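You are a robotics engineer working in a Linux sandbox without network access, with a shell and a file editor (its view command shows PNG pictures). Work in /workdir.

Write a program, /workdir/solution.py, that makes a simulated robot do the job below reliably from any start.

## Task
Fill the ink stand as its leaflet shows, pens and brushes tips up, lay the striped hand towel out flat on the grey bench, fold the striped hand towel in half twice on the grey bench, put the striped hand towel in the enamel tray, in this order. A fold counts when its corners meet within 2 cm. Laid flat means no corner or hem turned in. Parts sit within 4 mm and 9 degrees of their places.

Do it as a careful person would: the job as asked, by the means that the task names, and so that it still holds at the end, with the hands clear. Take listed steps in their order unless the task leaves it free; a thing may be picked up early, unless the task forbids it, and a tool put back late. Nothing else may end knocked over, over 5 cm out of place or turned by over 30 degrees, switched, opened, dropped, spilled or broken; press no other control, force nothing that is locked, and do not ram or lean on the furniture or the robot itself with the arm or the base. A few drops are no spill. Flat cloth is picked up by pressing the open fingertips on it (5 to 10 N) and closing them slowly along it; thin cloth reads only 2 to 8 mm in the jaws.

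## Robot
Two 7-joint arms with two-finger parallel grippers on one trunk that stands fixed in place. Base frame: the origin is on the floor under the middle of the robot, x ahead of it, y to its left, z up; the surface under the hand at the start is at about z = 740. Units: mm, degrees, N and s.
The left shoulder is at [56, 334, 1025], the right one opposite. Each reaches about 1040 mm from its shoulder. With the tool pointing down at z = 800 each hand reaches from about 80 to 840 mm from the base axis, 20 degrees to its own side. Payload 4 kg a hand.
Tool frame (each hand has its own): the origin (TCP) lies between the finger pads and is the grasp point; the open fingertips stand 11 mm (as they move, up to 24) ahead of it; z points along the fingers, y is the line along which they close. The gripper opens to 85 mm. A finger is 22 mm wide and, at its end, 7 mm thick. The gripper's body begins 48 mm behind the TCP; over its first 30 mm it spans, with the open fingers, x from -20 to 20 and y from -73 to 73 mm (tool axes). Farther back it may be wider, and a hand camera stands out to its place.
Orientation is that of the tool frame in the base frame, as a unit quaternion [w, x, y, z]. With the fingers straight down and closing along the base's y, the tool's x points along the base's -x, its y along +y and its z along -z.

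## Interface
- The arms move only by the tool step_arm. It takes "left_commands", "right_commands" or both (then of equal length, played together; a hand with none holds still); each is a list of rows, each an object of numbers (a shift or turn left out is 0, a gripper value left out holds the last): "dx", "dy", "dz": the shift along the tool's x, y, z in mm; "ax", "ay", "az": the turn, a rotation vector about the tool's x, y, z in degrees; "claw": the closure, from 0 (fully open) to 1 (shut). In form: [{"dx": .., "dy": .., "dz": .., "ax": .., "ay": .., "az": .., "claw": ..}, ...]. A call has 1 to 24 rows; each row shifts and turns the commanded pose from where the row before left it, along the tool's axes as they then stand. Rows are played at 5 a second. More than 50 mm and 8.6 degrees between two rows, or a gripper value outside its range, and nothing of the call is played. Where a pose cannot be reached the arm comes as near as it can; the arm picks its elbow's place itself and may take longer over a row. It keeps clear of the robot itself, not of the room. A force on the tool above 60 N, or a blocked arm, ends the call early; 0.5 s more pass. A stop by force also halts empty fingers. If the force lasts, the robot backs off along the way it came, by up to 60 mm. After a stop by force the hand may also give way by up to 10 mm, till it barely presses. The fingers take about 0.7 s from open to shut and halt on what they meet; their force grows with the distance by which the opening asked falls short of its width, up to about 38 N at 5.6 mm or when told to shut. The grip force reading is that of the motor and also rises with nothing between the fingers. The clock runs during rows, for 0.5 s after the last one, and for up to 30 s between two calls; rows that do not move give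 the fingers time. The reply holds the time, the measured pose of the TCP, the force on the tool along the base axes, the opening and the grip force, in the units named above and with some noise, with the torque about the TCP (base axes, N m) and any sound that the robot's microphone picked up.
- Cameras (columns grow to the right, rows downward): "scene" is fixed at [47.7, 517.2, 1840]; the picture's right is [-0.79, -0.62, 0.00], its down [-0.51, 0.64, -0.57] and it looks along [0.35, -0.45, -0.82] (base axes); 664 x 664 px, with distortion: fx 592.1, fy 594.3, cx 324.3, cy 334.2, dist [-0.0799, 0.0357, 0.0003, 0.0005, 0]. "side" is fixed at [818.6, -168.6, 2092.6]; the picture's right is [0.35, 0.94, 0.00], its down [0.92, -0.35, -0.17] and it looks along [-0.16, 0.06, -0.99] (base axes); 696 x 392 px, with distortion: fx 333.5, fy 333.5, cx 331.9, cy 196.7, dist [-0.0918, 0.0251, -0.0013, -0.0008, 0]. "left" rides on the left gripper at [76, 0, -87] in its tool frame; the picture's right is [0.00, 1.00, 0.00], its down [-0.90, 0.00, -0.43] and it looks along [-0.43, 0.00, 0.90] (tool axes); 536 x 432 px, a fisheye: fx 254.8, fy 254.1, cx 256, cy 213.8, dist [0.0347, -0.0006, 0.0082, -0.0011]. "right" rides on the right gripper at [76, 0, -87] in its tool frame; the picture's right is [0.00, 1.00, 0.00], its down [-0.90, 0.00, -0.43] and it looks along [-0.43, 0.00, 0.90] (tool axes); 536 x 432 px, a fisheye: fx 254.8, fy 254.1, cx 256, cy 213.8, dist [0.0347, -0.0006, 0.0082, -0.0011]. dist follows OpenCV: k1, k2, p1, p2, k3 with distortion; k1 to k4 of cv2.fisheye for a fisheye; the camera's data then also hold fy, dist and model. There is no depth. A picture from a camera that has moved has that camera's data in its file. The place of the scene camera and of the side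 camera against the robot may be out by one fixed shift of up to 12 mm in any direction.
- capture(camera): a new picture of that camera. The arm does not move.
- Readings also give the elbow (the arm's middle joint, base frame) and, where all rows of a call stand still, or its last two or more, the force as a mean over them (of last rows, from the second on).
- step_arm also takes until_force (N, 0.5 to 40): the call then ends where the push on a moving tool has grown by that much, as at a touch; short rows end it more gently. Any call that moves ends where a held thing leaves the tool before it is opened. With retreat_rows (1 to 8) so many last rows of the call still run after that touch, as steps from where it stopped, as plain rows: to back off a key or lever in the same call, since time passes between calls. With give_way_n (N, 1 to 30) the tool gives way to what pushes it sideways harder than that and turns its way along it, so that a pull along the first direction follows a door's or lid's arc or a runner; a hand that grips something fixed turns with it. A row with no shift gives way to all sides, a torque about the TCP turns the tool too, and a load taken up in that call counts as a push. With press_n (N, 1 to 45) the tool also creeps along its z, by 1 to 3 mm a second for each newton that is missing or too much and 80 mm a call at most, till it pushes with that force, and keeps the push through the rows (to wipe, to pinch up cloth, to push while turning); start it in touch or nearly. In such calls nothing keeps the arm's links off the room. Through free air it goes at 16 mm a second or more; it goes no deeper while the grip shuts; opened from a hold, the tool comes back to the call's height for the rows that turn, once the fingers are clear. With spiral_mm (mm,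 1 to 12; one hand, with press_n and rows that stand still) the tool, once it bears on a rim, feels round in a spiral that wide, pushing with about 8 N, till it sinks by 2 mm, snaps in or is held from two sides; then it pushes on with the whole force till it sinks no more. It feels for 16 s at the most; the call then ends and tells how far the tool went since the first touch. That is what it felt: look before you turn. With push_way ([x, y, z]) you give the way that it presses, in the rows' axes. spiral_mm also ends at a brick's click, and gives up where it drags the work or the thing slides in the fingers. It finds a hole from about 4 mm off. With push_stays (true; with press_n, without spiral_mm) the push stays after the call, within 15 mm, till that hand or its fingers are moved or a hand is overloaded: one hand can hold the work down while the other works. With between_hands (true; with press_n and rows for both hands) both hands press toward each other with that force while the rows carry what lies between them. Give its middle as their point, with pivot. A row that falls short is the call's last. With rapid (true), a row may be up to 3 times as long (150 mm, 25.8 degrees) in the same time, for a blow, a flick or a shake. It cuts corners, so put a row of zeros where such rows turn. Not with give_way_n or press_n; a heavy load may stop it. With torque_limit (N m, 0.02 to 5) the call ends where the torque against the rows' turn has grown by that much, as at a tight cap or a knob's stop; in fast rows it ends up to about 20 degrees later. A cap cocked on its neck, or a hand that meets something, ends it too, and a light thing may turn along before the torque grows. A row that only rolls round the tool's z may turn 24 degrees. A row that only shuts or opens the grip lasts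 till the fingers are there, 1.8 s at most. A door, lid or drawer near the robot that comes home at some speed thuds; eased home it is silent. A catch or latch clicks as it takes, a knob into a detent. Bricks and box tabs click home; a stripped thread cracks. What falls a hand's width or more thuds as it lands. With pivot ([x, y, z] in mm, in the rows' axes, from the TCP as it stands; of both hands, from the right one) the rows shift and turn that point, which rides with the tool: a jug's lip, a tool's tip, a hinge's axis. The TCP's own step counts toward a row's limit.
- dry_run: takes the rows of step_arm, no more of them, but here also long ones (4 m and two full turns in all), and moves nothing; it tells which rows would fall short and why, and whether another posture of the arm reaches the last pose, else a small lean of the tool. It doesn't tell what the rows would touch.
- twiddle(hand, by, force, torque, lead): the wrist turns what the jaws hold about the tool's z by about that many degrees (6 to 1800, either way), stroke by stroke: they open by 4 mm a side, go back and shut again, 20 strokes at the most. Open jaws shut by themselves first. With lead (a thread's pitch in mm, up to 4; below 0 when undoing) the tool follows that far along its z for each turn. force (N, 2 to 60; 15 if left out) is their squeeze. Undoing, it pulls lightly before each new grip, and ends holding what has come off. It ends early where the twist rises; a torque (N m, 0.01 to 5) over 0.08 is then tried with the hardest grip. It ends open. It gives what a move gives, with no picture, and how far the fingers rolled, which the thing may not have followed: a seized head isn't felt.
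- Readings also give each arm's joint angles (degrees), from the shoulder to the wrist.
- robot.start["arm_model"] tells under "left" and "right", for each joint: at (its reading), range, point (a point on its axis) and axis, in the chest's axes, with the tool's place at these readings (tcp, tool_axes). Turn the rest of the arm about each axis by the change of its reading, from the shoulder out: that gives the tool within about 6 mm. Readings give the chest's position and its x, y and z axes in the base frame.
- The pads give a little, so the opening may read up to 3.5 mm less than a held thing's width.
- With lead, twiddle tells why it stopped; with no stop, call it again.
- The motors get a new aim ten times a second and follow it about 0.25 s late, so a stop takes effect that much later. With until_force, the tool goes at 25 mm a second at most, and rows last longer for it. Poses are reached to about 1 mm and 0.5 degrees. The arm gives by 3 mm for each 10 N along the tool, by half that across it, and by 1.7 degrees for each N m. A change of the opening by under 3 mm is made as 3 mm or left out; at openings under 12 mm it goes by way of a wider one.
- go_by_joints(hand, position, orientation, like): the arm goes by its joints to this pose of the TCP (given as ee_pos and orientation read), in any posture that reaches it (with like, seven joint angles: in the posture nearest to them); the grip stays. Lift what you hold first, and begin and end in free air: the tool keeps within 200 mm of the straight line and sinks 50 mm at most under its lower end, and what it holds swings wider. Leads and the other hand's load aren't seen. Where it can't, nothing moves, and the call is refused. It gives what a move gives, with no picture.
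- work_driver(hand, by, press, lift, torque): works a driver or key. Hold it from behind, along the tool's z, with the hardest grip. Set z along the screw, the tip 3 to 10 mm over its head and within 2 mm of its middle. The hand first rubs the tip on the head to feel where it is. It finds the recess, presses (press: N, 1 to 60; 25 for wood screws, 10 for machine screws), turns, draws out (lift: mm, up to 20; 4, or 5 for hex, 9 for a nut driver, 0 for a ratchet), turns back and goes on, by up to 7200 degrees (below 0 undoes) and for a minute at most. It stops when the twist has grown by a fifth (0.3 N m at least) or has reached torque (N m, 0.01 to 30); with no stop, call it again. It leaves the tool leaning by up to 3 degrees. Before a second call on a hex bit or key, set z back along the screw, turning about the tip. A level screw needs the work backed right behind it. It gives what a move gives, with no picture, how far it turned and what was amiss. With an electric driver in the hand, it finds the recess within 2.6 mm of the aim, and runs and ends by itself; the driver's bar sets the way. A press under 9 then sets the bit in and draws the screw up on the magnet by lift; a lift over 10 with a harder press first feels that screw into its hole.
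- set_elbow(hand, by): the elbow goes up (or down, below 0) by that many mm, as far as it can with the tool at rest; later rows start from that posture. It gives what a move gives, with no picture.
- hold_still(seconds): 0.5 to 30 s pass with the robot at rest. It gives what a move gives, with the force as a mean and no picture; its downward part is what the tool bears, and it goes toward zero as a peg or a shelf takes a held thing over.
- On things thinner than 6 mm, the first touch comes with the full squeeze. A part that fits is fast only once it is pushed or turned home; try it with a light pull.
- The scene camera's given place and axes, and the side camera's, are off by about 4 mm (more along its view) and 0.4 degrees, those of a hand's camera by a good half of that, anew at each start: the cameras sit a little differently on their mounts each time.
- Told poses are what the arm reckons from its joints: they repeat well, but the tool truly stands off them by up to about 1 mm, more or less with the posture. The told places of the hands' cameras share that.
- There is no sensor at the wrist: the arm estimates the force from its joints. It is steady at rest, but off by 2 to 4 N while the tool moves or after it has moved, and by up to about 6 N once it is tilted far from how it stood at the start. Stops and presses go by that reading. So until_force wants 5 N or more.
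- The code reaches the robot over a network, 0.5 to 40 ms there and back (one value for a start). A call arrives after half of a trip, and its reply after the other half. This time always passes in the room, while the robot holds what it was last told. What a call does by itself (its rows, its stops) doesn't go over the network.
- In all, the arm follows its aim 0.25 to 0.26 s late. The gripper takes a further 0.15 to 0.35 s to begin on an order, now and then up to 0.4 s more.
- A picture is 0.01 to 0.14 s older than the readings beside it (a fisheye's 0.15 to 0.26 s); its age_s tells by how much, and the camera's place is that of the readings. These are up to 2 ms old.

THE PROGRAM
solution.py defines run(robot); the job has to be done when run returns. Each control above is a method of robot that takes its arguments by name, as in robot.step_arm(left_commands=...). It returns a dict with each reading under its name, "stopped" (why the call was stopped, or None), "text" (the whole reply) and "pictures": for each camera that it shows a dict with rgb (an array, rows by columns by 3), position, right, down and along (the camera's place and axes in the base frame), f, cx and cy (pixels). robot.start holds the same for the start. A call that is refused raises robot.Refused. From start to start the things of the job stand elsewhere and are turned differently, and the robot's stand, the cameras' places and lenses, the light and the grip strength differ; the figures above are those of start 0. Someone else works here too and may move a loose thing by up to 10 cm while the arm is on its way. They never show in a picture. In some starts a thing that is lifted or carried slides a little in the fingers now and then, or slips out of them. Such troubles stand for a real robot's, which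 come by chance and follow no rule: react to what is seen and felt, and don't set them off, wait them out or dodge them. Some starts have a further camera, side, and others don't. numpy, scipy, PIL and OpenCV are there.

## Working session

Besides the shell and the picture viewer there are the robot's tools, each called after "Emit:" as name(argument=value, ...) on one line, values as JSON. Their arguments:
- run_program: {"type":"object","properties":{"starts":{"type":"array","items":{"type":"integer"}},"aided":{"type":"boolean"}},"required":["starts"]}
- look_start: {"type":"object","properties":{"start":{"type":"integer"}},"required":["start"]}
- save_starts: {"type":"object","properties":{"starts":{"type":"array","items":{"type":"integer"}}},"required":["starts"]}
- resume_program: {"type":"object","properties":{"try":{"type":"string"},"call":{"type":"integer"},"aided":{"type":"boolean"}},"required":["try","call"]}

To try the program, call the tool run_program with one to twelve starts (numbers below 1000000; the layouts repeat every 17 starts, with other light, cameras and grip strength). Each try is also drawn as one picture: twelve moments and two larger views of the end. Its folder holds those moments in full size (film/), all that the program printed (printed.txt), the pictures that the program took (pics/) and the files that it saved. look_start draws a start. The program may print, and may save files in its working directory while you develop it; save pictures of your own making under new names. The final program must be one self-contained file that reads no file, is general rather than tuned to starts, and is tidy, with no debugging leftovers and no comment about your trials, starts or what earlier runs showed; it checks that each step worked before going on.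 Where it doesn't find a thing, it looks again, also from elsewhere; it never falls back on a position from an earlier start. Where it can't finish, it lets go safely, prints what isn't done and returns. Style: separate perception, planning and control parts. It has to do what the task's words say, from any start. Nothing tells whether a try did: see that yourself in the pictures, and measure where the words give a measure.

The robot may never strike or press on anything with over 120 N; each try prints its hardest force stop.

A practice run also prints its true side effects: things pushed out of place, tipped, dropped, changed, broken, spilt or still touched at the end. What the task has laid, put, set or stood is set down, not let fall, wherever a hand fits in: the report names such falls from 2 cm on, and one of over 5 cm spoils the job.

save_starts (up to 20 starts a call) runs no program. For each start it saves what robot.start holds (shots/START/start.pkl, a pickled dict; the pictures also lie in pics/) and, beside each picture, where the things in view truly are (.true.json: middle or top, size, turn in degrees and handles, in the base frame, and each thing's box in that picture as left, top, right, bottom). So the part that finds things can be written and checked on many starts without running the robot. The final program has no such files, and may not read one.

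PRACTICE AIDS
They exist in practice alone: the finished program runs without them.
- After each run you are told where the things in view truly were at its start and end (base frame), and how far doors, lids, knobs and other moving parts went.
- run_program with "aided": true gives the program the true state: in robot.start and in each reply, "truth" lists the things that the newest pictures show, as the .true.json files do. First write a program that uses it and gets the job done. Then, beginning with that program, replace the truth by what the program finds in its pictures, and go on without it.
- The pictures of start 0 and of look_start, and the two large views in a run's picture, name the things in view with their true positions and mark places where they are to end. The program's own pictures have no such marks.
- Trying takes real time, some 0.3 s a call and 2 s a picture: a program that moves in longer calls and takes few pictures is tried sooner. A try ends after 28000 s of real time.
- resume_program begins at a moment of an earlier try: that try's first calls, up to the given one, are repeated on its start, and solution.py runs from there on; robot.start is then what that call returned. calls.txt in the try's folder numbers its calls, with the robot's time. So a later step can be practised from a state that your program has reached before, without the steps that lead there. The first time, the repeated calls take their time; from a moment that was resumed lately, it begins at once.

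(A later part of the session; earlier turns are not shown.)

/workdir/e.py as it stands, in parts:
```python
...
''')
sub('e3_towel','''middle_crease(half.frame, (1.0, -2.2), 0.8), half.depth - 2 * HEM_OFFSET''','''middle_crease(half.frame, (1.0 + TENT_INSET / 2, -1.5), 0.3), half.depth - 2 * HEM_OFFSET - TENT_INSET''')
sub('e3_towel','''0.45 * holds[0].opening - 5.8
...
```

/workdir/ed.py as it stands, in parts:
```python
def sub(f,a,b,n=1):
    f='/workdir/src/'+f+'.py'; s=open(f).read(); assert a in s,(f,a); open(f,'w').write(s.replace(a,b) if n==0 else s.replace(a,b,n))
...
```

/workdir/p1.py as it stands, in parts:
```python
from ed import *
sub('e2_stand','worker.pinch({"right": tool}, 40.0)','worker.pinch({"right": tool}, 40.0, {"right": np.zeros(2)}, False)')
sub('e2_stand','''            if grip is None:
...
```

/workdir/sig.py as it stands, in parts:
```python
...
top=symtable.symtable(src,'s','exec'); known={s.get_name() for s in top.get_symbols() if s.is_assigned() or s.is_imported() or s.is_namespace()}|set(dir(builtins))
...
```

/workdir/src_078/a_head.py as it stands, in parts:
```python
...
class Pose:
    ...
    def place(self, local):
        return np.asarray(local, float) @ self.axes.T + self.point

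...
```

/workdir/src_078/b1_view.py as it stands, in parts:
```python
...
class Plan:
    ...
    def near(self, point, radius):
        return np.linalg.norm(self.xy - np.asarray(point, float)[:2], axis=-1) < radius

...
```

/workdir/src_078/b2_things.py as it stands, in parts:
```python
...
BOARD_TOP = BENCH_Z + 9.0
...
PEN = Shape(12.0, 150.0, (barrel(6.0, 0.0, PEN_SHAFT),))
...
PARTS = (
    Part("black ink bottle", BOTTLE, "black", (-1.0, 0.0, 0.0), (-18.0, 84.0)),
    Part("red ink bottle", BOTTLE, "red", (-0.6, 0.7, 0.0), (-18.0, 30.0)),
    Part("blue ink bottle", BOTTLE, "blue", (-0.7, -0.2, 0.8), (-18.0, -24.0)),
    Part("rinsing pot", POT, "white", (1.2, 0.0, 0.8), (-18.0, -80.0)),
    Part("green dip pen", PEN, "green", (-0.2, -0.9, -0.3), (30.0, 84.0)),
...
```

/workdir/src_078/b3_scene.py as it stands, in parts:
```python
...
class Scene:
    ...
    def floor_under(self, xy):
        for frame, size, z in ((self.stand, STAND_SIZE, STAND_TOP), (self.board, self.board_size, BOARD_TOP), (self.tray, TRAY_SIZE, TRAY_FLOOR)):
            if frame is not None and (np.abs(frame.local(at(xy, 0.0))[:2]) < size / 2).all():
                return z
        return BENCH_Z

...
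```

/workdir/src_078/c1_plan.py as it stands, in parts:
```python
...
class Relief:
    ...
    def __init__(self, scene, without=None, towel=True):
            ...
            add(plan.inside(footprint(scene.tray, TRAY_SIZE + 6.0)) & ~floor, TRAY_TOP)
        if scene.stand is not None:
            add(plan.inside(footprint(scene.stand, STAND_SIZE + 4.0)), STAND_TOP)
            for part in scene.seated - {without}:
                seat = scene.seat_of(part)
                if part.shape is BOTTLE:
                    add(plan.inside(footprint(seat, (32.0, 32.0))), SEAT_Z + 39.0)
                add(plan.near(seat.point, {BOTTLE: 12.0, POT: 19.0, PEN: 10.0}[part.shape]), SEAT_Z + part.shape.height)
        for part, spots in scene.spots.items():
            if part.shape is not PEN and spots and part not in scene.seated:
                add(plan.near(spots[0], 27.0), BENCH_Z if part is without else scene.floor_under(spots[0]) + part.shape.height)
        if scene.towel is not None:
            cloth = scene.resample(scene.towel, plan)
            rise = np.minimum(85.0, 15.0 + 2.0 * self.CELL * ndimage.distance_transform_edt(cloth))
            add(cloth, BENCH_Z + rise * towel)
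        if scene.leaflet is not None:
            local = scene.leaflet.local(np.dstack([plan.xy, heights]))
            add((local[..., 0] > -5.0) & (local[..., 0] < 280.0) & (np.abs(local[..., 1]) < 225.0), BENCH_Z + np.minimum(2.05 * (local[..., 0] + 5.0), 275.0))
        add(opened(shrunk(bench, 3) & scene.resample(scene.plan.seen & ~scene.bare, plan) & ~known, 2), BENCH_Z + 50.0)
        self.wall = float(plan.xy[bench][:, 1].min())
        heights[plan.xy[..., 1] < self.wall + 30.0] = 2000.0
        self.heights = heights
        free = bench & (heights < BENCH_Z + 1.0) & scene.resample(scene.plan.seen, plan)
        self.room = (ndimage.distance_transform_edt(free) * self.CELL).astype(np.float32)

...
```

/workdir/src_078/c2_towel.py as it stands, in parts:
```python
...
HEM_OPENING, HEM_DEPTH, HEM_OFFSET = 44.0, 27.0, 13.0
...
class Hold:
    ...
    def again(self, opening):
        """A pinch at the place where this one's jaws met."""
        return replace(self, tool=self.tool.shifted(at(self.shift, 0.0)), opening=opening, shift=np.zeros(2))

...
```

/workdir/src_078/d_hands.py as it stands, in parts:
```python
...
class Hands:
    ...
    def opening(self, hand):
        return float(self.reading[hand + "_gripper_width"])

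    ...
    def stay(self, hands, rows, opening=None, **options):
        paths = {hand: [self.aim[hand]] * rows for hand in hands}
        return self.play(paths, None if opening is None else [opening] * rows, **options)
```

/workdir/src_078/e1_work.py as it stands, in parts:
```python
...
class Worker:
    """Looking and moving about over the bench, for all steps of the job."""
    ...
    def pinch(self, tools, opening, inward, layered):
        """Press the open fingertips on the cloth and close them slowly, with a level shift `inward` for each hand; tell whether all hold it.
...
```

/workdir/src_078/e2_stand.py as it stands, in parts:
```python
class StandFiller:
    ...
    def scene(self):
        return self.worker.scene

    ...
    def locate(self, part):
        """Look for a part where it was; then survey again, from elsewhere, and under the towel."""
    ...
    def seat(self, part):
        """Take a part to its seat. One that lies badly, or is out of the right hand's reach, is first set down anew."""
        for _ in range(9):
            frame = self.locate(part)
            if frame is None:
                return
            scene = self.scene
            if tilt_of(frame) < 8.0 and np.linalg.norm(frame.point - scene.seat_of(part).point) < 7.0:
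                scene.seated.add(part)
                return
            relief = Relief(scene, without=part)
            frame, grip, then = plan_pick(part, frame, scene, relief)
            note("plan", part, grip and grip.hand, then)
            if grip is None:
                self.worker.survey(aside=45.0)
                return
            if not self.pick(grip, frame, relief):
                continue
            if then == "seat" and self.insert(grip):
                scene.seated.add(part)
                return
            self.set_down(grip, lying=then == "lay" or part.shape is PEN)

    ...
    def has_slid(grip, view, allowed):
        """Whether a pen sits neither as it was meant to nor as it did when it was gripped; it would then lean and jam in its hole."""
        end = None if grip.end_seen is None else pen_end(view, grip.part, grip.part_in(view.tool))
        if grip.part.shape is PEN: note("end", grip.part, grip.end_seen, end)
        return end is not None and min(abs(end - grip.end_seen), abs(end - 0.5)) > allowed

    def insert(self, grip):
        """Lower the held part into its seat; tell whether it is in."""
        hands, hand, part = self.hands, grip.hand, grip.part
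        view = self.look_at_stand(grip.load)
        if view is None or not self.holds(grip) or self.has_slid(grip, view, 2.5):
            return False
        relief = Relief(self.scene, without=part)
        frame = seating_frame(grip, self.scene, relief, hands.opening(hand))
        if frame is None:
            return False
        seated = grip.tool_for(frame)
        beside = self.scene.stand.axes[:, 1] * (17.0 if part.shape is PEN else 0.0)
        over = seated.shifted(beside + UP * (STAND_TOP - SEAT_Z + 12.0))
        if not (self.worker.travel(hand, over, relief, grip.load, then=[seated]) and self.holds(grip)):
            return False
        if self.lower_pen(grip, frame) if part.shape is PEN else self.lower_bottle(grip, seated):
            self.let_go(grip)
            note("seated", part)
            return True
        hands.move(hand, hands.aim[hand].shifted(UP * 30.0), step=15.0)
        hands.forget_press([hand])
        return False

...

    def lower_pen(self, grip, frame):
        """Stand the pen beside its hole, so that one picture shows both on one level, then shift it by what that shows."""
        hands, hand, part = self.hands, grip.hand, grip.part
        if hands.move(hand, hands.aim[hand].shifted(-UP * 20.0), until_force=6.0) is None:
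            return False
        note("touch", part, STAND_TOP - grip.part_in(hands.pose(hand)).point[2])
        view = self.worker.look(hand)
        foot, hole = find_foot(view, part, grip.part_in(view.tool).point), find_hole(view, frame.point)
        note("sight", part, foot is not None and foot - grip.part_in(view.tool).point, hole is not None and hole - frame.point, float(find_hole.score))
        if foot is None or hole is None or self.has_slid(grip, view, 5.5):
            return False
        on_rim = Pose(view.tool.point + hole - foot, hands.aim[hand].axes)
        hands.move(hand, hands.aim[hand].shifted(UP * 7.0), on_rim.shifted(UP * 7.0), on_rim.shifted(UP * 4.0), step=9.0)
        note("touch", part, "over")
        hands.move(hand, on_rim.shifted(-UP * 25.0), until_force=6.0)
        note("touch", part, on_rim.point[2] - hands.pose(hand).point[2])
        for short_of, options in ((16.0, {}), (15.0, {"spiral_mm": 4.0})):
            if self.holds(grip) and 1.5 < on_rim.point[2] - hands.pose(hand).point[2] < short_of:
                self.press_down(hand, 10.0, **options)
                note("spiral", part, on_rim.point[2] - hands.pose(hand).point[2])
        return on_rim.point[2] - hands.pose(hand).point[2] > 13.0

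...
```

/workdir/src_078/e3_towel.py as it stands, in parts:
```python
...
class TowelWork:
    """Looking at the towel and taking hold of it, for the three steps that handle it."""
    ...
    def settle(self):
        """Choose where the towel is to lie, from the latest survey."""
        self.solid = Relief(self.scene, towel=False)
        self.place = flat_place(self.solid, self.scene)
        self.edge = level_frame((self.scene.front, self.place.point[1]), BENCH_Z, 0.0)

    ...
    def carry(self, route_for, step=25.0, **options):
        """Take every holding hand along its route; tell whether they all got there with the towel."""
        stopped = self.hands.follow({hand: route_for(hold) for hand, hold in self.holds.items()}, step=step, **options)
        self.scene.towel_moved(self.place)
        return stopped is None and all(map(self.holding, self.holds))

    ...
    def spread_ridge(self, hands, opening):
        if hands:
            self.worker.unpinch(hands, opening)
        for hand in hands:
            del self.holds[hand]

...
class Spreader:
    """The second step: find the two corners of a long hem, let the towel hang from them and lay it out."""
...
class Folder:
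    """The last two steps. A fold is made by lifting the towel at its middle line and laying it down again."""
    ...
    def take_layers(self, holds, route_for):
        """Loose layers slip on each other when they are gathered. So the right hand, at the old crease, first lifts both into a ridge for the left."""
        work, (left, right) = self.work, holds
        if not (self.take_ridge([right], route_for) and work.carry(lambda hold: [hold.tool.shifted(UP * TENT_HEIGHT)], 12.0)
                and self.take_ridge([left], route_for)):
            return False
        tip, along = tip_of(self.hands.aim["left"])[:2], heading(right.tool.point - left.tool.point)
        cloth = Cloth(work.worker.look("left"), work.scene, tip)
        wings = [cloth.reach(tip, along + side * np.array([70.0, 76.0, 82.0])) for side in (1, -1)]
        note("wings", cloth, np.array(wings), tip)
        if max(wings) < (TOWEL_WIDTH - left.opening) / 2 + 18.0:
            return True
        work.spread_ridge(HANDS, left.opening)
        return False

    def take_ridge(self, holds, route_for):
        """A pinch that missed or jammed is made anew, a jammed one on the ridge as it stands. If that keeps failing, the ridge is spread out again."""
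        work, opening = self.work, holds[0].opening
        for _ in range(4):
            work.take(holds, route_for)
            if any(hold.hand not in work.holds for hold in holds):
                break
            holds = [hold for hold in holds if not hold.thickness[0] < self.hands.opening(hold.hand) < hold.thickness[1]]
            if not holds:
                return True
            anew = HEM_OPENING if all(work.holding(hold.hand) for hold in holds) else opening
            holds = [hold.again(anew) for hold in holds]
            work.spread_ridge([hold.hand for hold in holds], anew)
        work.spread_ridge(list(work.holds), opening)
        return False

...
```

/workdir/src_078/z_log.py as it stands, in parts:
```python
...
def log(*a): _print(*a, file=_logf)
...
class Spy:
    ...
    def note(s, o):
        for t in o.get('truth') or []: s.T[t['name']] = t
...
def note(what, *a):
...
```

```bash
cd /workdir; for d in runs/07[5-8]*; do if grep -q wings $d/log.txt 2>/dev/null; then echo "== $d"; awk '/fold plan/{n++} n%2==0 && n>0 && /took|wings|fold spread|fold seen/' $d/log.txt | cut -c1-170 | head -8; fi; done
```

```text
== runs/076_start12
* #113 t242 took {'left': (5.2, None), 'right': (6.8, None)} lay [-2  4  4] [1 1 1] l->c2:95 r->c3:188 | open 0.39 top 40 z [5 1 1 2]
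* #115 t243 wings area 0.31 [102.5 107.5] [ 272.5 -156.5] true [ 98 102  94  95] | open 0.39 top 40 z [5 1 1 2]
* #124 t269 took {'left': (4.0, None)} lay [-8 12  3] [2 4 1] l->c2:74 | open 0.39 top 44 z [4 1 1 2]
* #126 t270 wings area 0.30 [ 88. 115.] [ 272.3 -157.5] true [ 97 109  73  76] | open 0.39 top 44 z [4 1 1 2]
* #135 t290 took {'left': (3.6, None)} lay [-9 16  3] [1 2 1] l->c2:74 | open 0.38 top 41 z [4 1 1 2]
* #137 t291 wings area 0.30 [ 87.  118.5] [ 273.3 -156.5] true [ 96 112  73  75] | open 0.38 top 41 z [5 1 1 2]
* #160 t337 took {'left': (2.8, (78.0, -1.0)), 'right': (6.0, (78.0, 1.0))} lay [-3  0  3] [ 3 10  1] l->c2:16 r->c1:159 | open 0.44 top 29 z [4 1 1 2]
* #182 t387 took {'right': (3.2, (78.0, -1.0))} lay [ 7 30 12] [ 16 -10   0] r->c0:11 | open 0.26 top 34 z [14  2  1  1]
== runs/076_start15
* #104 t222 took {'right': (4.7, None)} lay [-1  3  1] [0 4 2] r->c1:190 | open 0.45 top 39 z [2 1 1 3]
* #112 t248 took {'left': (6.5, None)} lay [-1  2  1] [-2 12  1] l->c3:81 | open 0.35 top 64 z [2 1 1 2]
* #114 t249 wings area 0.26 [97.5 91. ] [336.3 -33.4] true [93 91 92 80] | open 0.35 top 64 z [2 1 1 2]
* #122 t270 fold seen area 0.26 [391.2 -32.3] -0.7 181.3 137.2 95.0 meet [10  4  7 18  8 17] y [54 50 53 55] x [30 24 22 40] | open 0.26 top 13 z [1 2 4 5]
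* #122 t270 fold spread 17.1 meet [10  4  7 18  8 17] y [54 50 53 55] x [30 24 22 40] | open 0.26 top 13 z [1 2 4 5]
* #130 t286 took {'right': (12.1, None)} lay [ 5  4 -1] [16  3  2] r->c3:147 | open 0.23 top 30 z [1 2 4 6]
* #137 t300 fold seen area 0.53 in tray [ 487.4 -345.8] 0.9 True [143. 132.] meet [ 8  3  8 14  8 13] y [-263 -269 -266 -263] x [115 110 108 122] | open 0.25 top 32 z [ 5
== runs/076_start151
* #106 t228 took {'right': (4.8, None)} lay [0 2 1] [2 5 2] r->c3:189 | open 0.44 top 37 z [2 1 1 3]
* #114 t252 took {'left': (4.4, None)} lay [-1  2  1] [-1 13  1] l->c3:79 | open 0.35 top 63 z [2 1 1 2]
* #116 t253 wings area 0.26 [96.5 90. ] [335.9 -36.5] true [94 92 91 78] | open 0.35 top 63 z [2 1 1 2]
* #124 t274 fold seen area 0.26 [392.8 -34.4] -2.7 181.7 138.2 94.6 meet [10  3  7 18  8 16] y [55 51 53 54] x [35 29 27 45] | open 0.27 top 13 z [1 2 4 5]
* #124 t274 fold spread 17.9 meet [10  3  7 18  8 16] y [55 51 53 54] x [35 29 27 45] | open 0.27 top 13 z [1 2 4 5]
* #132 t290 took {'right': (12.4, None)} lay [ 5  4 -1] [18  1  1] r->c3:144 | open 0.23 top 32 z [1 2 4 5]
* #139 t304 fold seen area 0.55 in tray [ 486.5 -346.1] 0.9 True [139.  131.1] meet [ 8  3  8 14  8 14] y [-271 -277 -274 -272] x [105  99  98 112] | open 0.24 top 35 z [
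== runs/076_start29
* #109 t236 took {'right': (3.5, None)} lay [-1  1  2] [4 1 1] r->c3:183 | open 0.45 top 29 z [4 2 1 2]
* #115 t255 took {'left': (4.5, None)} lay [-1  3  2] [2 0 2] l->c3:93 | open 0.38 top 52 z [4 2 1 3]
* #117 t256 wings area 0.27 [ 93.  100.5] [ 284.1 -144.3] true [94 97 92 92] | open 0.38 top 52 z [5 2 1 3]
* #125 t277 fold seen area 0.28 [ 323.4 -141.7] -2.9 192.8 147.3 88.7 meet [20 19 15  4 18 23] y [-44 -52 -61 -62] x [26 13 30 34] | open 0.28 top 20 z [7 4 2 1]
* #125 t277 fold spread 20.0 meet [20 19 15  4 18 23] y [-44 -52 -61 -62] x [26 13 30 34] | open 0.28 top 20 z [7 4 2 1]
* #137 t298 took {'right': (1.6, None)} lay [27  3 16] [ 4 -1  0] r->c3:16 | open 0.28 top 30 z [30 14  1  1]
* #152 t337 took {'left': (2.6, None)} lay [  47 -274   70] [ -73 -147  -20] l->c2:16 | open 0.43 top 82 z [82 12 23  3]
* #171 t374 took {'left': (2.6, None)} lay [ 121 -250   48] [-119 -211    0] l->c1:22 | open 0.51 top 56 z [56  8  1  1]
== runs/076_start63
* #141 t314 took {'left': (4.0, None), 'right': (3.1, None)} lay [2 2 1] [0 9 1] l->c3:96 r->c0:192 | open 0.4 top 40 z [2 1 2 3]
* #143 t315 wings area 0.31 [ 96.5 107.5] [ 286.7 -140.9] true [ 98  97 104  95] | open 0.4 top 41 z [2 1 2 3]
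* #152 t339 took {'left': (6.3, None)} lay [1 4 0] [-1 14  1] l->c1:78 | open 0.39 top 45 z [1 1 2 3]
* #154 t340 wings area 0.31 [ 82.5 113. ] [ 287.1 -141.1] true [ 81  77 109  96] | open 0.39 top 45 z [1 1 2 3]
* #163 t358 took {'left': (10.5, None)} lay [-1  2  1] [-5 22 -2] l->c1:71 | open 0.39 top 44 z [2 1 4 2]
* #172 t378 took {'left': (6.1, None)} lay [-1  1  1] [-9 27 -1] l->c1:66 | open 0.38 top 45 z [2 1 4 3]
* #174 t379 wings area 0.30 [ 68.5 125. ] [ 285.6 -142.1] true [ 66  65 122  96] | open 0.38 top 44 z [2 1 4 3]
== runs/076_start79
* #136 t315 took {'left': (4.8, None), 'right': (2.9, None)} lay [  1 -19   3] [-3  1 -2] l->c1:81 r->c1:183 | open 0.38 top 40 z [6 3 4 2]
* #138 t316 wings area 0.32 [105.5 102. ] [ 240.6 -101.4] true [98 81 95 96] | open 0.38 top 40 z [6 3 4 2]
* #147 t338 took {'left': (9.9, None)} lay [ -1 -11   0] [-2 -4 -1] l->c3:78 | open 0.38 top 40 z [3 3 3 2]
* #156 t354 took {'left': (4.5, None)} lay [  0 -14   1] [-1 -2 -1] l->c3:77 | open 0.38 top 45 z [4 3 4 3]
* #158 t355 wings area 0.31 [ 91.  112.5] [ 239.1 -101.3] true [109  95  78  76] | open 0.38 top 45 z [4 3 4 3]
* #167 t379 took {'left': (6.4, None)} lay [  1 -15   1] [-1  8 -5] l->c2:62 | open 0.37 top 44 z [4 3 9 4]
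* #169 t380 wings area 0.31 [ 82.5 115.5] [ 239.1 -100.8] true [112  97  62  70] | open 0.37 top 44 z [4 3 9 4]
== runs/076_start80
* #142 t312 took {'right': (5.2, None)} lay [0 1 2] [2 0 2] r->c0:192 | open 0.44 top 38 z [3 1 1 3]
* #150 t336 took {'left': (6.8, None)} lay [0 0 2] [ 1 -1  2] l->c0:81 | open 0.33 top 62 z [3 1 1 3]
* #152 t337 wings area 0.24 [85.5 85.5] [ 287.4 -137. ] true [81 81 86 85] | open 0.33 top 62 z [3 1 1 3]
* #160 t359 fold seen area 0.25 [ 345.6 -133.3] -2.5 181.5 133.5 94.8 meet [12  2 12  3 13  4] y [-43 -46 -45 -47] x [41 30 30 33] | open 0.27 top 15 z [9 4 2 1]
* #160 t359 fold spread 12.1 meet [12  2 12  3 13  4] y [-43 -46 -45 -47] x [41 30 30 33] | open 0.27 top 15 z [9 4 2 1]
* #169 t379 took {'right': (6.5, None)} lay [11  3  5] [ 4 -2 -1] r->c0:148 | open 0.22 top 36 z [9 4 2 1]
* #176 t392 fold seen area 0.53 in tray [ 422.6 -459.1] -13.4 True [151.5 125.3] meet [18  6  8 14  9 19] y [-368 -369 -363 -355] x [108 103 105 117] | open 0.26 top 25 z
== runs/076_start83
* #109 t243 took {'left': (10.1, None), 'right': (3.1, None)} lay [-1  3  2] [-9 19  1] l->c3:98 r->c3:184 | open 0.41 top 40 z [3 1 1 2]
* #118 t260 took {'left': (3.9, None)} lay [-1  3  2] [-13  27   1] l->c1:94 | open 0.41 top 41 z [3 1 1 2]
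* #120 t261 wings area 0.32 [ 97.5 124. ] [336.7 -37.7] true [ 96  93 121  94] | open 0.41 top 41 z [3 1 1 2]
* #129 t285 took {'left': (4.7, None)} lay [-2  6  0] [-16  45   0] l->c1:75 | open 0.38 top 43 z [1 1 1 1]
* #131 t286 wings area 0.30 [ 84.  123.5] [336.6 -36.8] true [ 80  74 121  77] | open 0.38 top 43 z [1 1 1 1]
* #140 t311 took {'left': (3.9, None)} lay [-4  6  1] [-19  47   0] l->c1:71 | open 0.39 top 44 z [2 1 1 1]
* #142 t312 wings area 0.30 [ 80.5 130.5] [336.  -37.7] true [ 76  70 127  80] | open 0.39 top 44 z [2 1 1 1]
* #164 t360 took {'left': (2.3, (78.0, -1.0)), 'right': (2.3, (78.0, 1.0))} lay [-8 -2  9] [-19  24   1] l->c1:13 r->c2:140 | open 0.44 top 37 z [12  3  1  2]
== runs/076_start97
* #127 t274 took {'left': (7.2, None), 'right': (4.0, None)} lay [1 0 4] [ 1 -3  1] l->c3:96 r->c0:188 | open 0.4 top 34 z [7 3 4 5]
* #129 t276 wings area 0.30 [101.  98.] [ 278.8 -152.6] true [96 96 99 95] | open 0.4 top 34 z [7 3 4 5]
* #138 t298 fold seen area 0.25 [ 321.5 -139.5] 0.0 189.0 134.0 89.4 meet [17  8  2 16  9 17] y [-54 -55 -51 -45] x [23 22 20 35] | open 0.26 top 30 z [10  8  1  1]
* #138 t298 fold spread 9.9 meet [17  8  2 16  9 17] y [-54 -55 -51 -45] x [23 22 20 35] | open 0.26 top 30 z [10  8  1  1]
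* #147 t317 took {'right': (6.8, None)} lay [-1 -3  4] [15  5  0] r->c0:137 | open 0.22 top 45 z [12  8  1  1]
* #154 t330 fold seen area 0.54 in tray [ 418.  -458.8] -13.4 True [161.3 138. ] meet [44 15 12 22 25 34] y [-385 -381 -366 -357] x [ 92 101 104 125] | open 0.27 top 37 z
== runs/077_start213
* #366 t671 took {'right': (7.2, None)} lay [-1  1  2] [6 3 1] r->c3:187 | open 0.45 top 30 z [3 1 1 2]
* #374 t696 took {'left': (8.5, None)} lay [-1  1  2] [6 1 1] l->c2:91 | open 0.36 top 51 z [3 1 1 2]
* #376 t697 wings area 0.26 [95. 94.] [ 232.7 -181.9] true [97 98 90 92] | open 0.36 top 51 z [3 1 1 2]
* #384 t719 fold seen area 0.25 [ 331.5 -186.7] 0.0 183.0 134.0 91.1 meet [ 9  7  5  6  3 12] y [-102 -107 -101 -102] x [68 66 71 77] | open 0.25 top 29 z [4 4 3 1]
* #384 t719 fold spread 4.8 meet [ 9  7  5  6  3 12] y [-102 -107 -101 -102] x [68 66 71 77] | open 0.25 top 29 z [4 4 3 1]
* #393 t740 took {'right': (10.1, None)} lay [1 2 0] [ 6  0 -2] r->c1:142 | open 0.21 top 46 z [4 4 3 1]
* #400 t753 fold seen area 0.54 in tray [ 385.4 -494.1] -10.7 False [160.4 131.7] meet [40  7 10 22 18 30] y [-415 -409 -404 -391] x [ 86  95 101 119] | open 0.25 top 35 
* #409 t771 took {'right': (2.0, None)} lay [ 0 -4  2] [18 13  3] r->c0:110 | open 0.22 top 47 z [7 5 5 8]
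== runs/077_start218
* #293 t466 took {'right': (6.5, None)} lay [3 0 1] [3 8 2] r->c3:186 | open 0.45 top 35 z [5 4 1 3]
* #299 t484 took {'left': (4.6, None)} lay [2 0 2] [ 2 16  2] l->c3:77 | open 0.35 top 57 z [5 3 1 3]
* #301 t486 wings area 0.25 [94.  91.5] [ 235.2 -109.7] true [95 95 92 76] | open 0.35 top 57 z [5 3 1 3]
* #309 t508 fold seen area 0.25 [ 341.  -102.7] -3.1 188.0 133.7 89.6 meet [24 19  7  9 20 25] y [-21 -15  -5  -9] x [ 81  77  94 102] | open 0.25 top 27 z [1 2 3 5]
* #322 t535 took {'right': (3.0, (60.0, 1.0))} lay [ 6 -1 -2] [ 5 -5  3] r->c0:156 | open 0.23 top 31 z [1 3 2 5]
* #348 t593 took {'right': (2.3, (78.0, 1.0))} lay [-26  60   0] [27  7 -1] r->c3:75 | open 0.22 top 43 z [2 2 2 1]
* #364 t633 took {'left': (1.9, None)} lay [  64 -225   10] [  30 -234   24] l->c2:51 | open 0.35 top 79 z [12  2  1 25]
* #388 t685 took {'right': (2.7, (56.0, -1.0))} lay [ -17 -301   -2] [  87 -310    0] r->c3:16 | open 0.4 top 37 z [1 3 1 1]
== runs/078_start114
* #111 t245 took {'right': (7.6, None)} lay [0 1 4] [3 0 1] r->c3:186 | open 0.44 top 26 z [5 1 1 2]
* #117 t268 took {'left': (7.6, None)} lay [-2  5  3] [ 2 -1  2] l->c0:94 | open 0.36 top 49 z [4 1 1 3]
* #119 t269 wings area 0.28 [101.5 104. ] [ 286.4 -140.4] true [93 98 97 96] | open 0.36 top 49 z [4 1 1 3]
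* #127 t292 fold seen area 0.25 [ 367.6 -145.2] 2.5 186.1 147.4 83.9 meet [12 38 46  7  9 42] y [-54 -84 -62 -65] x [72 37 69 75] | open 0.27 top 29 z [6 1 3 1]
== runs/078_start15
* #105 t218 took {'right': (4.7, None)} lay [0 2 2] [0 4 2] r->c1:189 | open 0.45 top 33 z [3 1 1 3]
* #113 t236 took {'left': (4.0, None)} lay [0 2 1] [0 7 2] l->c1:90 | open 0.36 top 57 z [2 1 1 3]
* #115 t237 wings area 0.27 [ 96.5 102. ] [338.4 -32.6] true [ 91  89 103  96] | open 0.36 top 57 z [2 1 1 3]
* #123 t259 fold seen area 0.27 [427.  -41.6] 0.0 189.0 145.0 88.7 meet [12 30  4 20 30 10] y [52 49 35 42] x [77 79 52 71] | open 0.27 top 26 z [1 3 1 4]
== runs/078_start80
* #108 t224 took {'right': (3.5, None)} lay [-1  2  4] [1 2 1] r->c2:189 | open 0.44 top 39 z [5 1 1 2]
* #114 t241 took {'left': (4.8, None)} lay [-2  0  4] [0 0 2] l->c0:80 | open 0.32 top 63 z [5 1 1 3]
* #116 t242 wings area 0.24 [82. 86.] [ 289.6 -141.1] true [79 79 80 80] | open 0.32 top 63 z [5 1 1 3]
* #124 t265 fold seen area 0.25 [ 393.6 -135. ] -3.2 183.7 134.2 92.6 meet [12  3 14  7 12 10] y [-42 -49 -48 -51] x [89 77 80 87] | open 0.26 top 15 z [9 4 2 1]
* #124 t265 fold spread 11.2 meet [12  3 14  7 12 10] y [-42 -49 -48 -51] x [89 77 80 87] | open 0.26 top 15 z [9 4 2 1]
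* #132 t280 took {'right': (5.5, None)} lay [11  6  5] [ 8 -3 -1] r->c3:141 | open 0.22 top 37 z [9 4 2 1]
* #139 t293 fold seen area 0.52 in tray [ 422.8 -459.2] -13.4 True [140.3 130.1] meet [ 8  3 12  9 13 10] y [-366 -370 -371 -368] x [96 85 86 95] | open 0.25 top 34 z [13
== runs/078_start96
* #132 t285 took {'right': (4.0, None)} lay [0 4 5] [1 4 2] r->c3:187 | open 0.44 top 40 z [6 1 1 3]
* #138 t307 took {'left': (7.2, None)} lay [-1  4  4] [-3 13 -1] l->c3:79 | open 0.35 top 64 z [5 1 3 2]
* #140 t308 wings area 0.25 [96. 91.] [ 222.4 -109.3] true [95 92 90 78] | open 0.35 top 64 z [5 1 3 2]
* #148 t331 fold seen area 0.27 [ 323.6 -104.7] 0.5 187.9 140.9 94.0 meet [11  6  8 20 12 18] y [-18 -22 -19 -12] x [75 68 65 84] | open 0.27 top 19 z [1 4 9 6]
* #148 t331 fold spread 22.2 meet [11  6  8 20 12 18] y [-18 -22 -19 -12] x [75 68 65 84] | open 0.27 top 19 z [1 4 9 6]
* #157 t351 took {'right': (7.2, None)} lay [ 7  3 -3] [19  6 -3] r->c1:154 | open 0.24 top 41 z [1 4 9 6]
* #164 t364 fold seen area 0.56 in tray [ 354.8 -415.4] 10.7 True [146.1 136.1] meet [11  5  7 16 11 16] y [-331 -336 -335 -330] x [105  99  96 111] | open 0.27 top 23 z 
== runs/078_start97
* #110 t220 took {'right': (6.8, None)} lay [1 0 4] [ 2 -1  2] r->c3:187 | open 0.44 top 25 z [5 1 1 3]
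* #116 t236 took {'left': (4.4, None)} lay [1 1 5] [ -2 -17   2] l->c3:74 | open 0.36 top 50 z [6 1 1 3]
* #118 t237 wings area 0.25 [89.5 94. ] [ 278.1 -141.7] true [94 95 90 73] | open 0.36 top 50 z [6 1 1 3]
* #126 t259 fold seen area 0.24 [ 377.2 -143.7] 0.6 182.8 134.3 88.9 meet [25  2  6 27  8 27] y [-59 -58 -59 -57] x [69 66 66 93] | open 0.24 top 27 z [9 3 1 1]
```

```bash
cd /workdir; ls runs/078_start97/pics | tail -8; python3 - <<'E'
import cv2,glob,numpy as np
ims=[]
for r,s,n in ((78,97,118),(78,114,119),(78,15,115),(76,29,117),(77,218,301),(77,213,376),(78,80,116),(78,96,140),(76,15,114)):
    f=[x for x in sorted(glob.glob('runs/%03d_start%d/pics/*left.png'%(r,s)))]
    import re,pickle
    caps=sorted(int(re.findall(r'cap(\d+)',x)[0]) for x in glob.glob('runs/%03d_start%d/cap*.pkl'%(r,s)))
    allp=[x for x in sorted(glob.glob('runs/%03d_start%d/pics/*.png'%(r,s))) if '/000_' not in x]
    k=caps.index(n); im=cv2.imread(allp[k]); im=cv2.resize(im[20:340,80:440],None,fx=1.3,fy=1.3,interpolation=cv2.INTER_CUBIC); cv2.putText(im,'%d %d'%(r,s),(5,20),0,.7,(0,0,255),2); ims.append(im)
cv2.imwrite('v/a.jpg',np.vstack([np.hstack(ims[i:i+3]) for i in (0,3,6)]))
E
sed -n 1,42p src/c2_towel.py; grep -v "cap " runs/078_start97/log.txt | awk '/#10[3-9]|#11[0-8]/' | cut -c1-170;  grep -v "cap " runs/078_start80/log.txt | awk '/#10[2-9]|#11[0-6]/' | cut -c1-170; grep "cap " runs/078_start97/log.txt | tail -2
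```

```text
110_right.json
110_right.png
131_right.json
131_right.png
146_left.json
146_left.png
156_right.json
156_right.png

# --------------------------------------------------------------------------------------
# Planning: the towel
# --------------------------------------------------------------------------------------

HEM_OPENING, HEM_DEPTH, HEM_OFFSET = 44.0, 27.0, 13.0
LONG_SPAN, HANGING = TOWEL_LENGTH - 2 * HEM_OFFSET, 200.0
PAST_EDGE, EDGE_CLEARANCE, EDGE_LEAN = 10.0, 45.0, 32.0
RIDGE_OPENING, PACKET_OPENING = 78.0, 56.0
TENT_HEIGHT, TAIL = 28.0, 105.0


def tip_pose(point, facing, lean=(0.0, 0.0)):
    """The tool pose that has the closed fingertips at a point."""
    axes = tool_axes(facing, lean)
    return Pose(np.asarray(point, float) - axes[:, 2] * FINGER_REACH, axes)


def tip_of(pose):
    return pose.place(UP * FINGER_REACH)


def first_in_reach(hand, poses):
    return next((pose for pose in poses if reachable(hand, pose, 180.0)), poses[-1])


def flat_place(relief, scene):
    """The frame of the open towel on the bench, x along its stripes, with the most room for it and the fingers."""
    shares = np.linspace(-0.5, 0.5, 15)
    sides = [(grid([-0.5], shares), 9.0), (grid([0.5], shares), 30.0), (grid(shares, [-0.5, 0.5]), 14.0)]
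    rim = np.vstack([points for points, _ in sides]) * [TOWEL_WIDTH, TOWEL_LENGTH]
    wanted = np.concatenate([np.full(len(points), room) for points, room in sides])
    middles = grid(scene.front + TOWEL_WIDTH / 2 + np.arange(4.0, 90.0, 3.0), scene.stand.point[1] + np.arange(-150.0, 200.0, 4.0))
    best = None
    for yaw in np.arange(-16.0, 16.1, 2.0):
        spare = relief.plan.values(relief.room, middles[:, None] + rim @ turn_z(yaw)[:2, :2].T) - wanted
        scores = -np.log(np.exp(-spare / 6.0).sum(1)) * 6.0 - 0.15 * abs(yaw)
        if best is None or scores.max() > best[0]:
            best = scores.max(), level_frame(middles[scores.argmax()], BENCH_Z, yaw)
    return best[1]


  #103 t207 R 15 [ 286.9 -141.2  987.7] w85.2 g0 F [ 0.2  0.3 -1.2]  
* #105 t208 fold seen area 0.50 [ 353.4 -141. ] 0.3 260.1 180.2 96.9 meet [257 257   4   2 257 257] y [-271 -271  -14  -14] x [23 22 21 23] | open 0.5 top 6 z [5 1 1 3]
* #105 t208 fold plan [0.0, 7.0] 40.0 True [ 409.7 -142.2] 0.0 23.2 meet [257 257   4   2 257 257] diag 0 x [23 22 21 23] | open 0.5 top 6 z [5 1 1 3]
  #106 t210 R 6 [ 434.2 -141.6  844. ] w78.0 g0 F [-2.3  0.  -0.3]  
  #107 t213 R 2 [ 434.9 -141.6  769.1] w78.0 g0 F [ 0.3  2.2 -0.4] {'until_force': 10.0} 
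  #108 t215 R 7 [ 433.3 -141.7  755. ] w79.6 g4 F [-0.3 -0.3  9.7] {'press_n': 9.0} 
  #109 t219 R 12 [ 434.9 -141.4  766.2] w6.8 g32 F [-0.5  0.4  7.9] {'press_n': 9.0} 
  #110 t220 R 1 [ 433.1 -141.1  773.5] w6.8 g32 F [-0.4 -0.2 -1.4]  
* #110 t220 took {'right': (6.8, None)} lay [1 0 4] [ 2 -1  2] r->c3:187 | open 0.44 top 25 z [5 1 1 3]
  #111 t221 R 3 [ 434.7 -142.   797.7] w6.8 g32 F [-0.2  1.5 -3.2]  
  #112 t226 L 17 [ 277.9 -142.3  844.4] w78.0 g0 F [-0.4 -0.3 -0.2]  
  #113 t229 L 2 [ 278.3 -142.3  769.5] w78.0 g0 F [ 1.3 -0.9 -0.4] {'until_force': 10.0} 
  #114 t231 L 7 [ 278.8 -143.7  755.6] w79.2 g4 F [1.9 0.2 9.1] {'press_n': 9.0} 
  #115 t235 L 12 [ 279.  -144.7  766.9] w4.4 g37 F [0.5 1.  9.8] {'press_n': 9.0} 
  #116 t236 L 1 [ 278.1 -142.1  773.1] w4.4 g38 F [ 0.7 -0.5 -0.9]  
* #116 t236 took {'left': (4.4, None)} lay [1 1 5] [ -2 -17   2] l->c3:74 | open 0.36 top 50 z [6 1 1 3]
* #118 t237 wings area 0.25 [89.5 94. ] [ 278.1 -141.7] true [94 95 90 73] | open 0.36 top 50 z [6 1 1 3]
* #103 t212 fold seen area 0.49 [ 364.  -138.8] 0.4 257.2 177.7 97.8 meet [257 257   4   2 255 259] y [-269 -271  -14  -12] x [23 23 22 22] | open 0.5 top 7 z [5 1 1 2]
* #103 t212 fold plan [0.0, 7.0] 40.0 True [ 415.7 -142.2] 0.0 23.2 meet [257 257   4   2 255 259] diag -3 x [23 23 22 22] | open 0.5 top 7 z [5 1 1 2]
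  #104 t214 R 6 [ 444.3 -139.1  844. ] w78.5 g0 F [ 0.6 -0.3  0.7]  
  #105 t218 R 2 [ 443.  -139.8  769.9] w78.5 g0 F [0.2 0.  0.7] {'until_force': 10.0} 
  #106 t219 R 7 [ 441.7 -139.9  755.3] w79.5 g4 F [-1.2  0.1  9.5] {'press_n': 9.0} 
  #107 t223 R 12 [ 443.7 -140.   766.3] w3.5 g32 F [-0.1 -1.9  9.9] {'press_n': 9.0} 
  #108 t224 R 1 [ 442.5 -140.1  773.8] w3.5 g32 F [ 0.2 -0.1 -0.4]  
* #108 t224 took {'right': (3.5, None)} lay [-1  2  4] [1 2 1] r->c2:189 | open 0.44 top 39 z [5 1 1 2]
  #109 t225 R 2 [ 443.5 -139.5  797.7] w3.5 g32 F [ 0.  -0.9 -0.5]  
  #110 t230 L 17 [ 290.  -142.2  844.7] w78.0 g0 F [-0.3 -0.1  2.4]  
  #111 t233 L 2 [ 289.6 -141.7  769.4] w78.0 g0 F [-0.2 -1.4  1.5] {'until_force': 10.0} 
  #112 t235 L 7 [ 290.2 -142.2  756.6] w78.5 g1 F [-1.   1.   5.1] {'press_n': 9.0} 
  #113 t241 L 12 [ 291.  -143.1  767. ] w4.8 g31 F [ 0.1 -1.1  9.1] {'press_n': 9.0} 
  #114 t241 L 1 [ 289.6 -141.5  774.5] w4.8 g32 F [ 0.4 -0.5  1.1]  
* #114 t241 took {'left': (4.8, None)} lay [-2  0  4] [0 0 2] l->c0:80 | open 0.32 top 63 z [5 1 1 3]
* #116 t242 wings area 0.24 [82. 86.] [ 289.6 -141.1] true [79 79 80 80] | open 0.32 top 63 z [5 1 1 3]
  #118 cap left take_layers<fold wall 731
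  #126 cap right look_down<look_down wall 813
```

View /workdir/v/a.jpg

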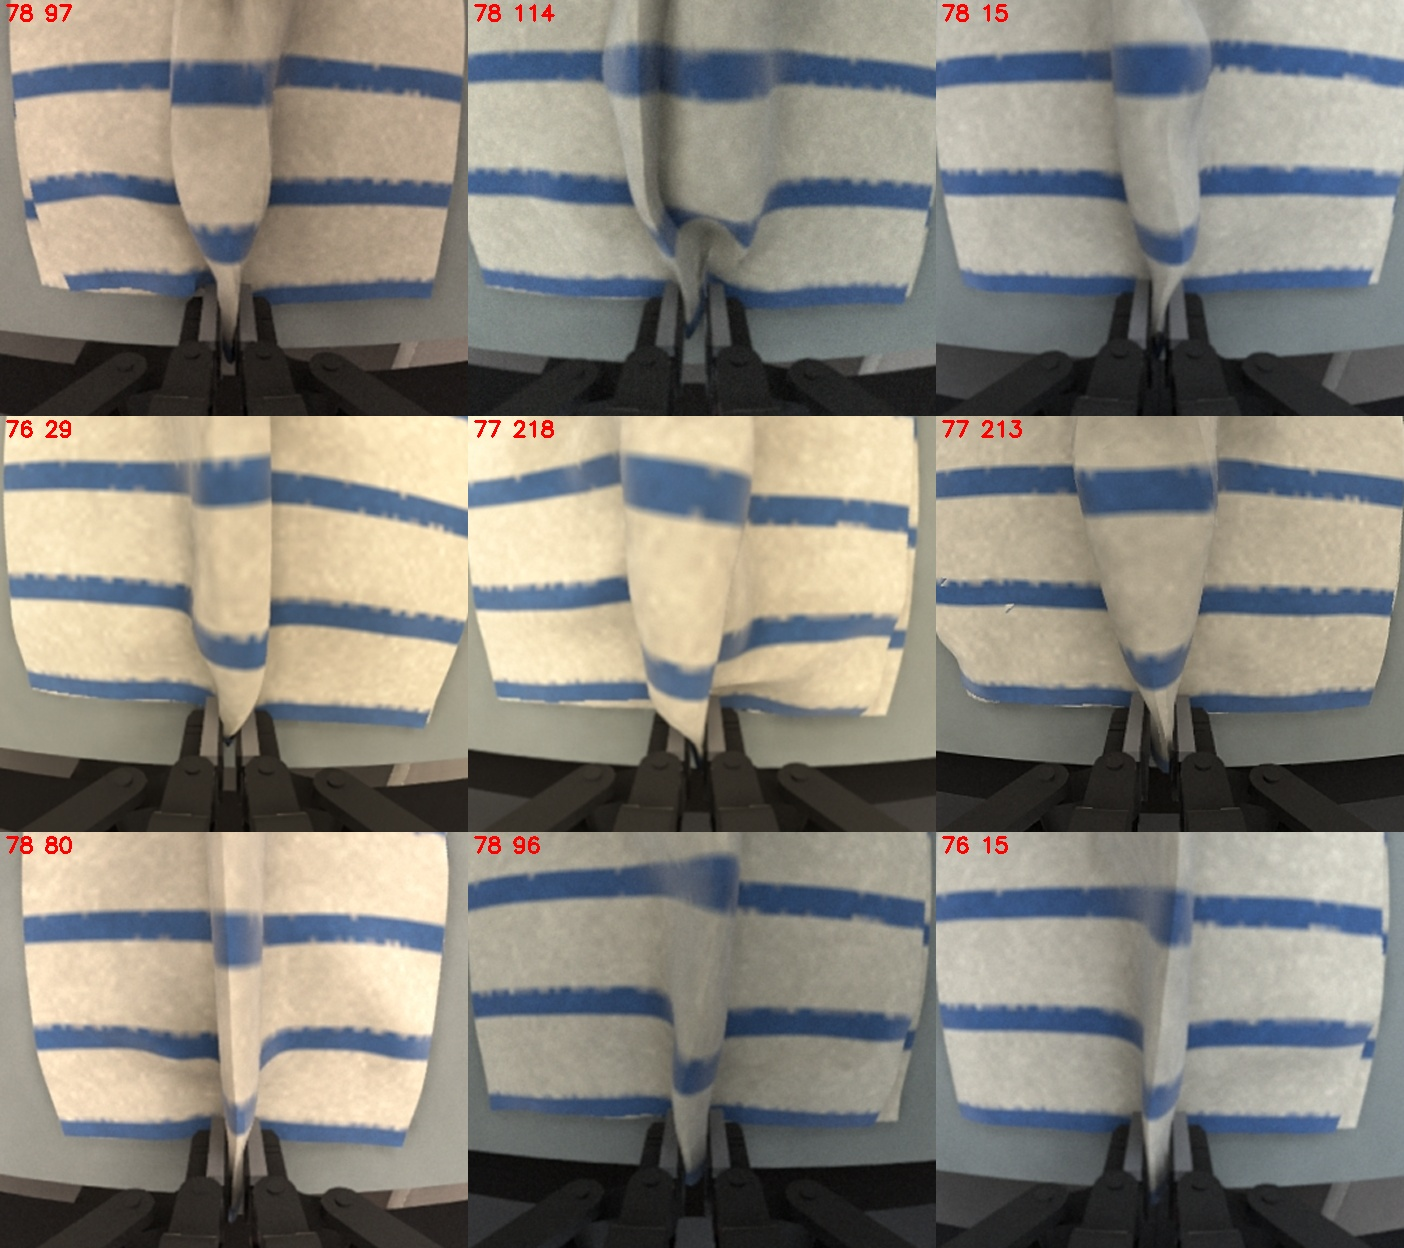

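```bash
cd /workdir; for d in runs/078*; do echo $d $(grep "cap " $d/log.txt | tail -1 | awk '{print $NF}') $(grep -o " t[0-9]* " $d/log.txt | tail -1) $(grep -m1 "fold plan" $d/log.txt | awk '{print $3}'); done; python3 - <<'E'
from ed import *
sub('e2_stand',"""        for _ in range(9):
            frame = self.locate(part)""","""        for attempt in range(9):
            frame = self.locate(part)""")
sub('e2_stand','if then == "seat" and self.insert(grip):','if then == "seat" and self.insert(grip, 3.2 + 1.3 * attempt):')
sub('e2_stand','''    def insert(self, grip):
        """Lower the held part into its seat; tell whether it is in."""''','''    def insert(self, grip, slip):
        """Lower the held part into its seat, unless it has slid in the fingers by more than `slip`; tell whether it is in."""''')
sub('e2_stand','self.has_slid(grip, view, 2.5)','self.has_slid(grip, view, slip)')
sub('e2_stand','self.lower_pen(grip, frame) if','self.lower_pen(grip, frame, slip + 2.5) if')
sub('e2_stand','def lower_pen(self, grip, frame):','def lower_pen(self, grip, frame, slip):')
sub('e2_stand','self.has_slid(grip, view, 5.5)','self.has_slid(grip, view, slip)')
sub('c1_plan',"""        self.room = (ndimage""","""        for part, spots in scene.spots.items():
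            if part.shape is PEN and spots and part not in scene.seated | {without} and scene.floor_under(spots[0]) < BOARD_TOP:
                free &= ~plan.near(spots[0], 70.0)
        self.room = (ndimage""")
sub('e3_towel','''        if not (self.take_ridge([right], route_for) and work.carry(''','''        if not (self.take_sharp_ridge(right, route_for) and work.carry(''')
sub('e3_towel','''    def take_ridge(self, holds, route_for):''','''    def take_sharp_ridge(self, hold, route_for):
        """Gathered in one go, a tall ridge may get a flat top. A small pinch first gives it one sharp crease."""
        work = self.work
        if not self.take_ridge([hold.again(HEM_OPENING)], route_for):
            return False
        if VARIANT:
            work.spread_ridge([hold.hand], 34.0)
            return self.take_ridge([hold.again(72.0)], route_for)
        self.hands.stay([hold.hand], 3, opening=48.0)
        held = work.worker.pinch({hold.hand: hold.tool}, 48.0, {hold.hand: hold.shift}, True)
        note("took", {hold.hand: self.hands.opening(hold.hand)})
        return held

    def take_ridge(self, holds, route_for):''')
E
cat > src/y13.py <<'E'
LIMIT=325
VARIANT=(START//17)%2
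def run(robot):
    global SPY, LIMIT
    SPY=robot=Spy(robot); W=robot.worker=Worker(robot)
    try:
        work=TowelWork(W); W.scene.seated=set(PARTS); work.settle(); log('* place',work.place.point,work.place.yaw,W.scene.front,'VARIANT',VARIANT)
        flat=Spreader(work).run(); log('* FLAT')
        if Folder(work).run(flat, 23.0): log('* DONE')
    except Unfinished as e: log('* UNFINISHED',e)
    except TimeoutError: log('* LIMIT')
    except Exception:
        import traceback; log('* CRASH', traceback.format_exc())
E
./mk.sh z_log y13; python3 sig.py; grep -n -A8 "def floor_under" src/b3_scene.py; sed -n 60,102p src/z_log.py | grep -n "took" ; grep -n -A12 "def stay\|def play" src/d_hands.py
for d in runs/07[3-8]*; do s=${d##*start}; l=$((s%17)); if [ $l = 11 -o $l = 12 -o $l = 15 ]; then echo $d L$l $(grep -m1 "fold plan" $d/log.txt | awk '{print $3}'); fi; done | sort -k2,2 | awk '{printf "%s:%s:%s ",substr($1,6),$2,$3}'
```

```text
runs/078_start100 1170 t376 t138
runs/078_start114 1029 t292 t178
runs/078_start15 780 t259 t155
runs/078_start204 784 t448
runs/078_start210 1207 t680
runs/078_start213 700 t397
runs/078_start218 963 t570
runs/078_start29 1173 t377
runs/078_start79 1203 t377
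runs/078_start80 922 t293 t165
runs/078_start96 1210 t364 t211
runs/078_start97 813 t259 t164
SIG 1565 scene.spots.values()
SIG 1992 routes.values()
SIG 1076 found.values()
SIG 1963 paths.values()
SIG 1998 paths.values()
SIG 1089 found.values()
SIG 2926 _pickle.load(open('/workdir/shots/%d/start.pkl' % (START % 17), 'rb'))
NAME note SPY
NAME towel_note SPY
NAME draw_cloth SPY
30:    def floor_under(self, xy):
31-        for frame, size, z in ((self.stand, STAND_SIZE, STAND_TOP), (self.board, self.board_size, BOARD_TOP), (self.tray, TRAY_SIZE, TRAY_FLOOR)):
32-            if frame is not None and (np.abs(frame.local(at(xy, 0.0))[:2]) < size / 2).all():
33-                return z
34-        return BENCH_Z
35-
36-    def towel_middle(self):
37-        return None if self.towel is None else self.plan.xy[self.towel].mean(0)
38-
26:    if what == 'took':
63:    def play(self, paths, openings=None, **options):
64-        """Play one pose per row for each hand in `paths`; return why it stopped, or None."""
65-        length = len(next(iter(paths.values())))
66-        for first in range(0, length, self.ROWS_PER_CALL):
67-            commands = {}
68-            for hand, path in paths.items():
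69-                rows = []
70-                for index in range(first, min(length, first + self.ROWS_PER_CALL)):
71-                    last, pose = self.aim[hand], path[index]
72-                    swing = Rotation.from_matrix(last.axes.T @ pose.axes).as_rotvec(degrees=True)
73-                    row = dict(zip(("dx", "dy", "dz", "ax", "ay", "az"), map(float, [*last.local(pose.point), *swing])))
74-                    if openings is not None:
75-                        row["claw"] = float(np.clip(1.0 - openings[index] / 85.0, 0.0, 1.0))
--
106:    def stay(self, hands, rows, opening=None, **options):
107-        paths = {hand: [self.aim[hand]] * rows for hand in hands}
108-        return self.play(paths, None if opening is None else [opening] * rows, **options)
109-
110-
073_start45:L11:t379 073_start79:L11:t288 076_start79:L11:t238 078_start79:L11: 078_start96:L11:t211 073_start12:L12:t191 073_start63:L12:t189 073_start80:L12:t176 076_start12:L12:t172 076_start29:L12:t174 076_start63:L12:t246 076_start80:L12:t248 076_start97:L12:t197 078_start114:L12:t178 078_start29:L12: 078_start80:L12:t165 078_start97:L12:t164 073_start151:L15:t163 073_start83:L15: 074_start151:L15: 075_start151:L15:t214 076_start100:L15:t223 076_start134:L15: 076_start15:L15:t154 076_start151:L15:t166 076_start66:L15: 076_start83:L15:t163 078_start100:L15:t138 078_start15:L15:t155 
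```

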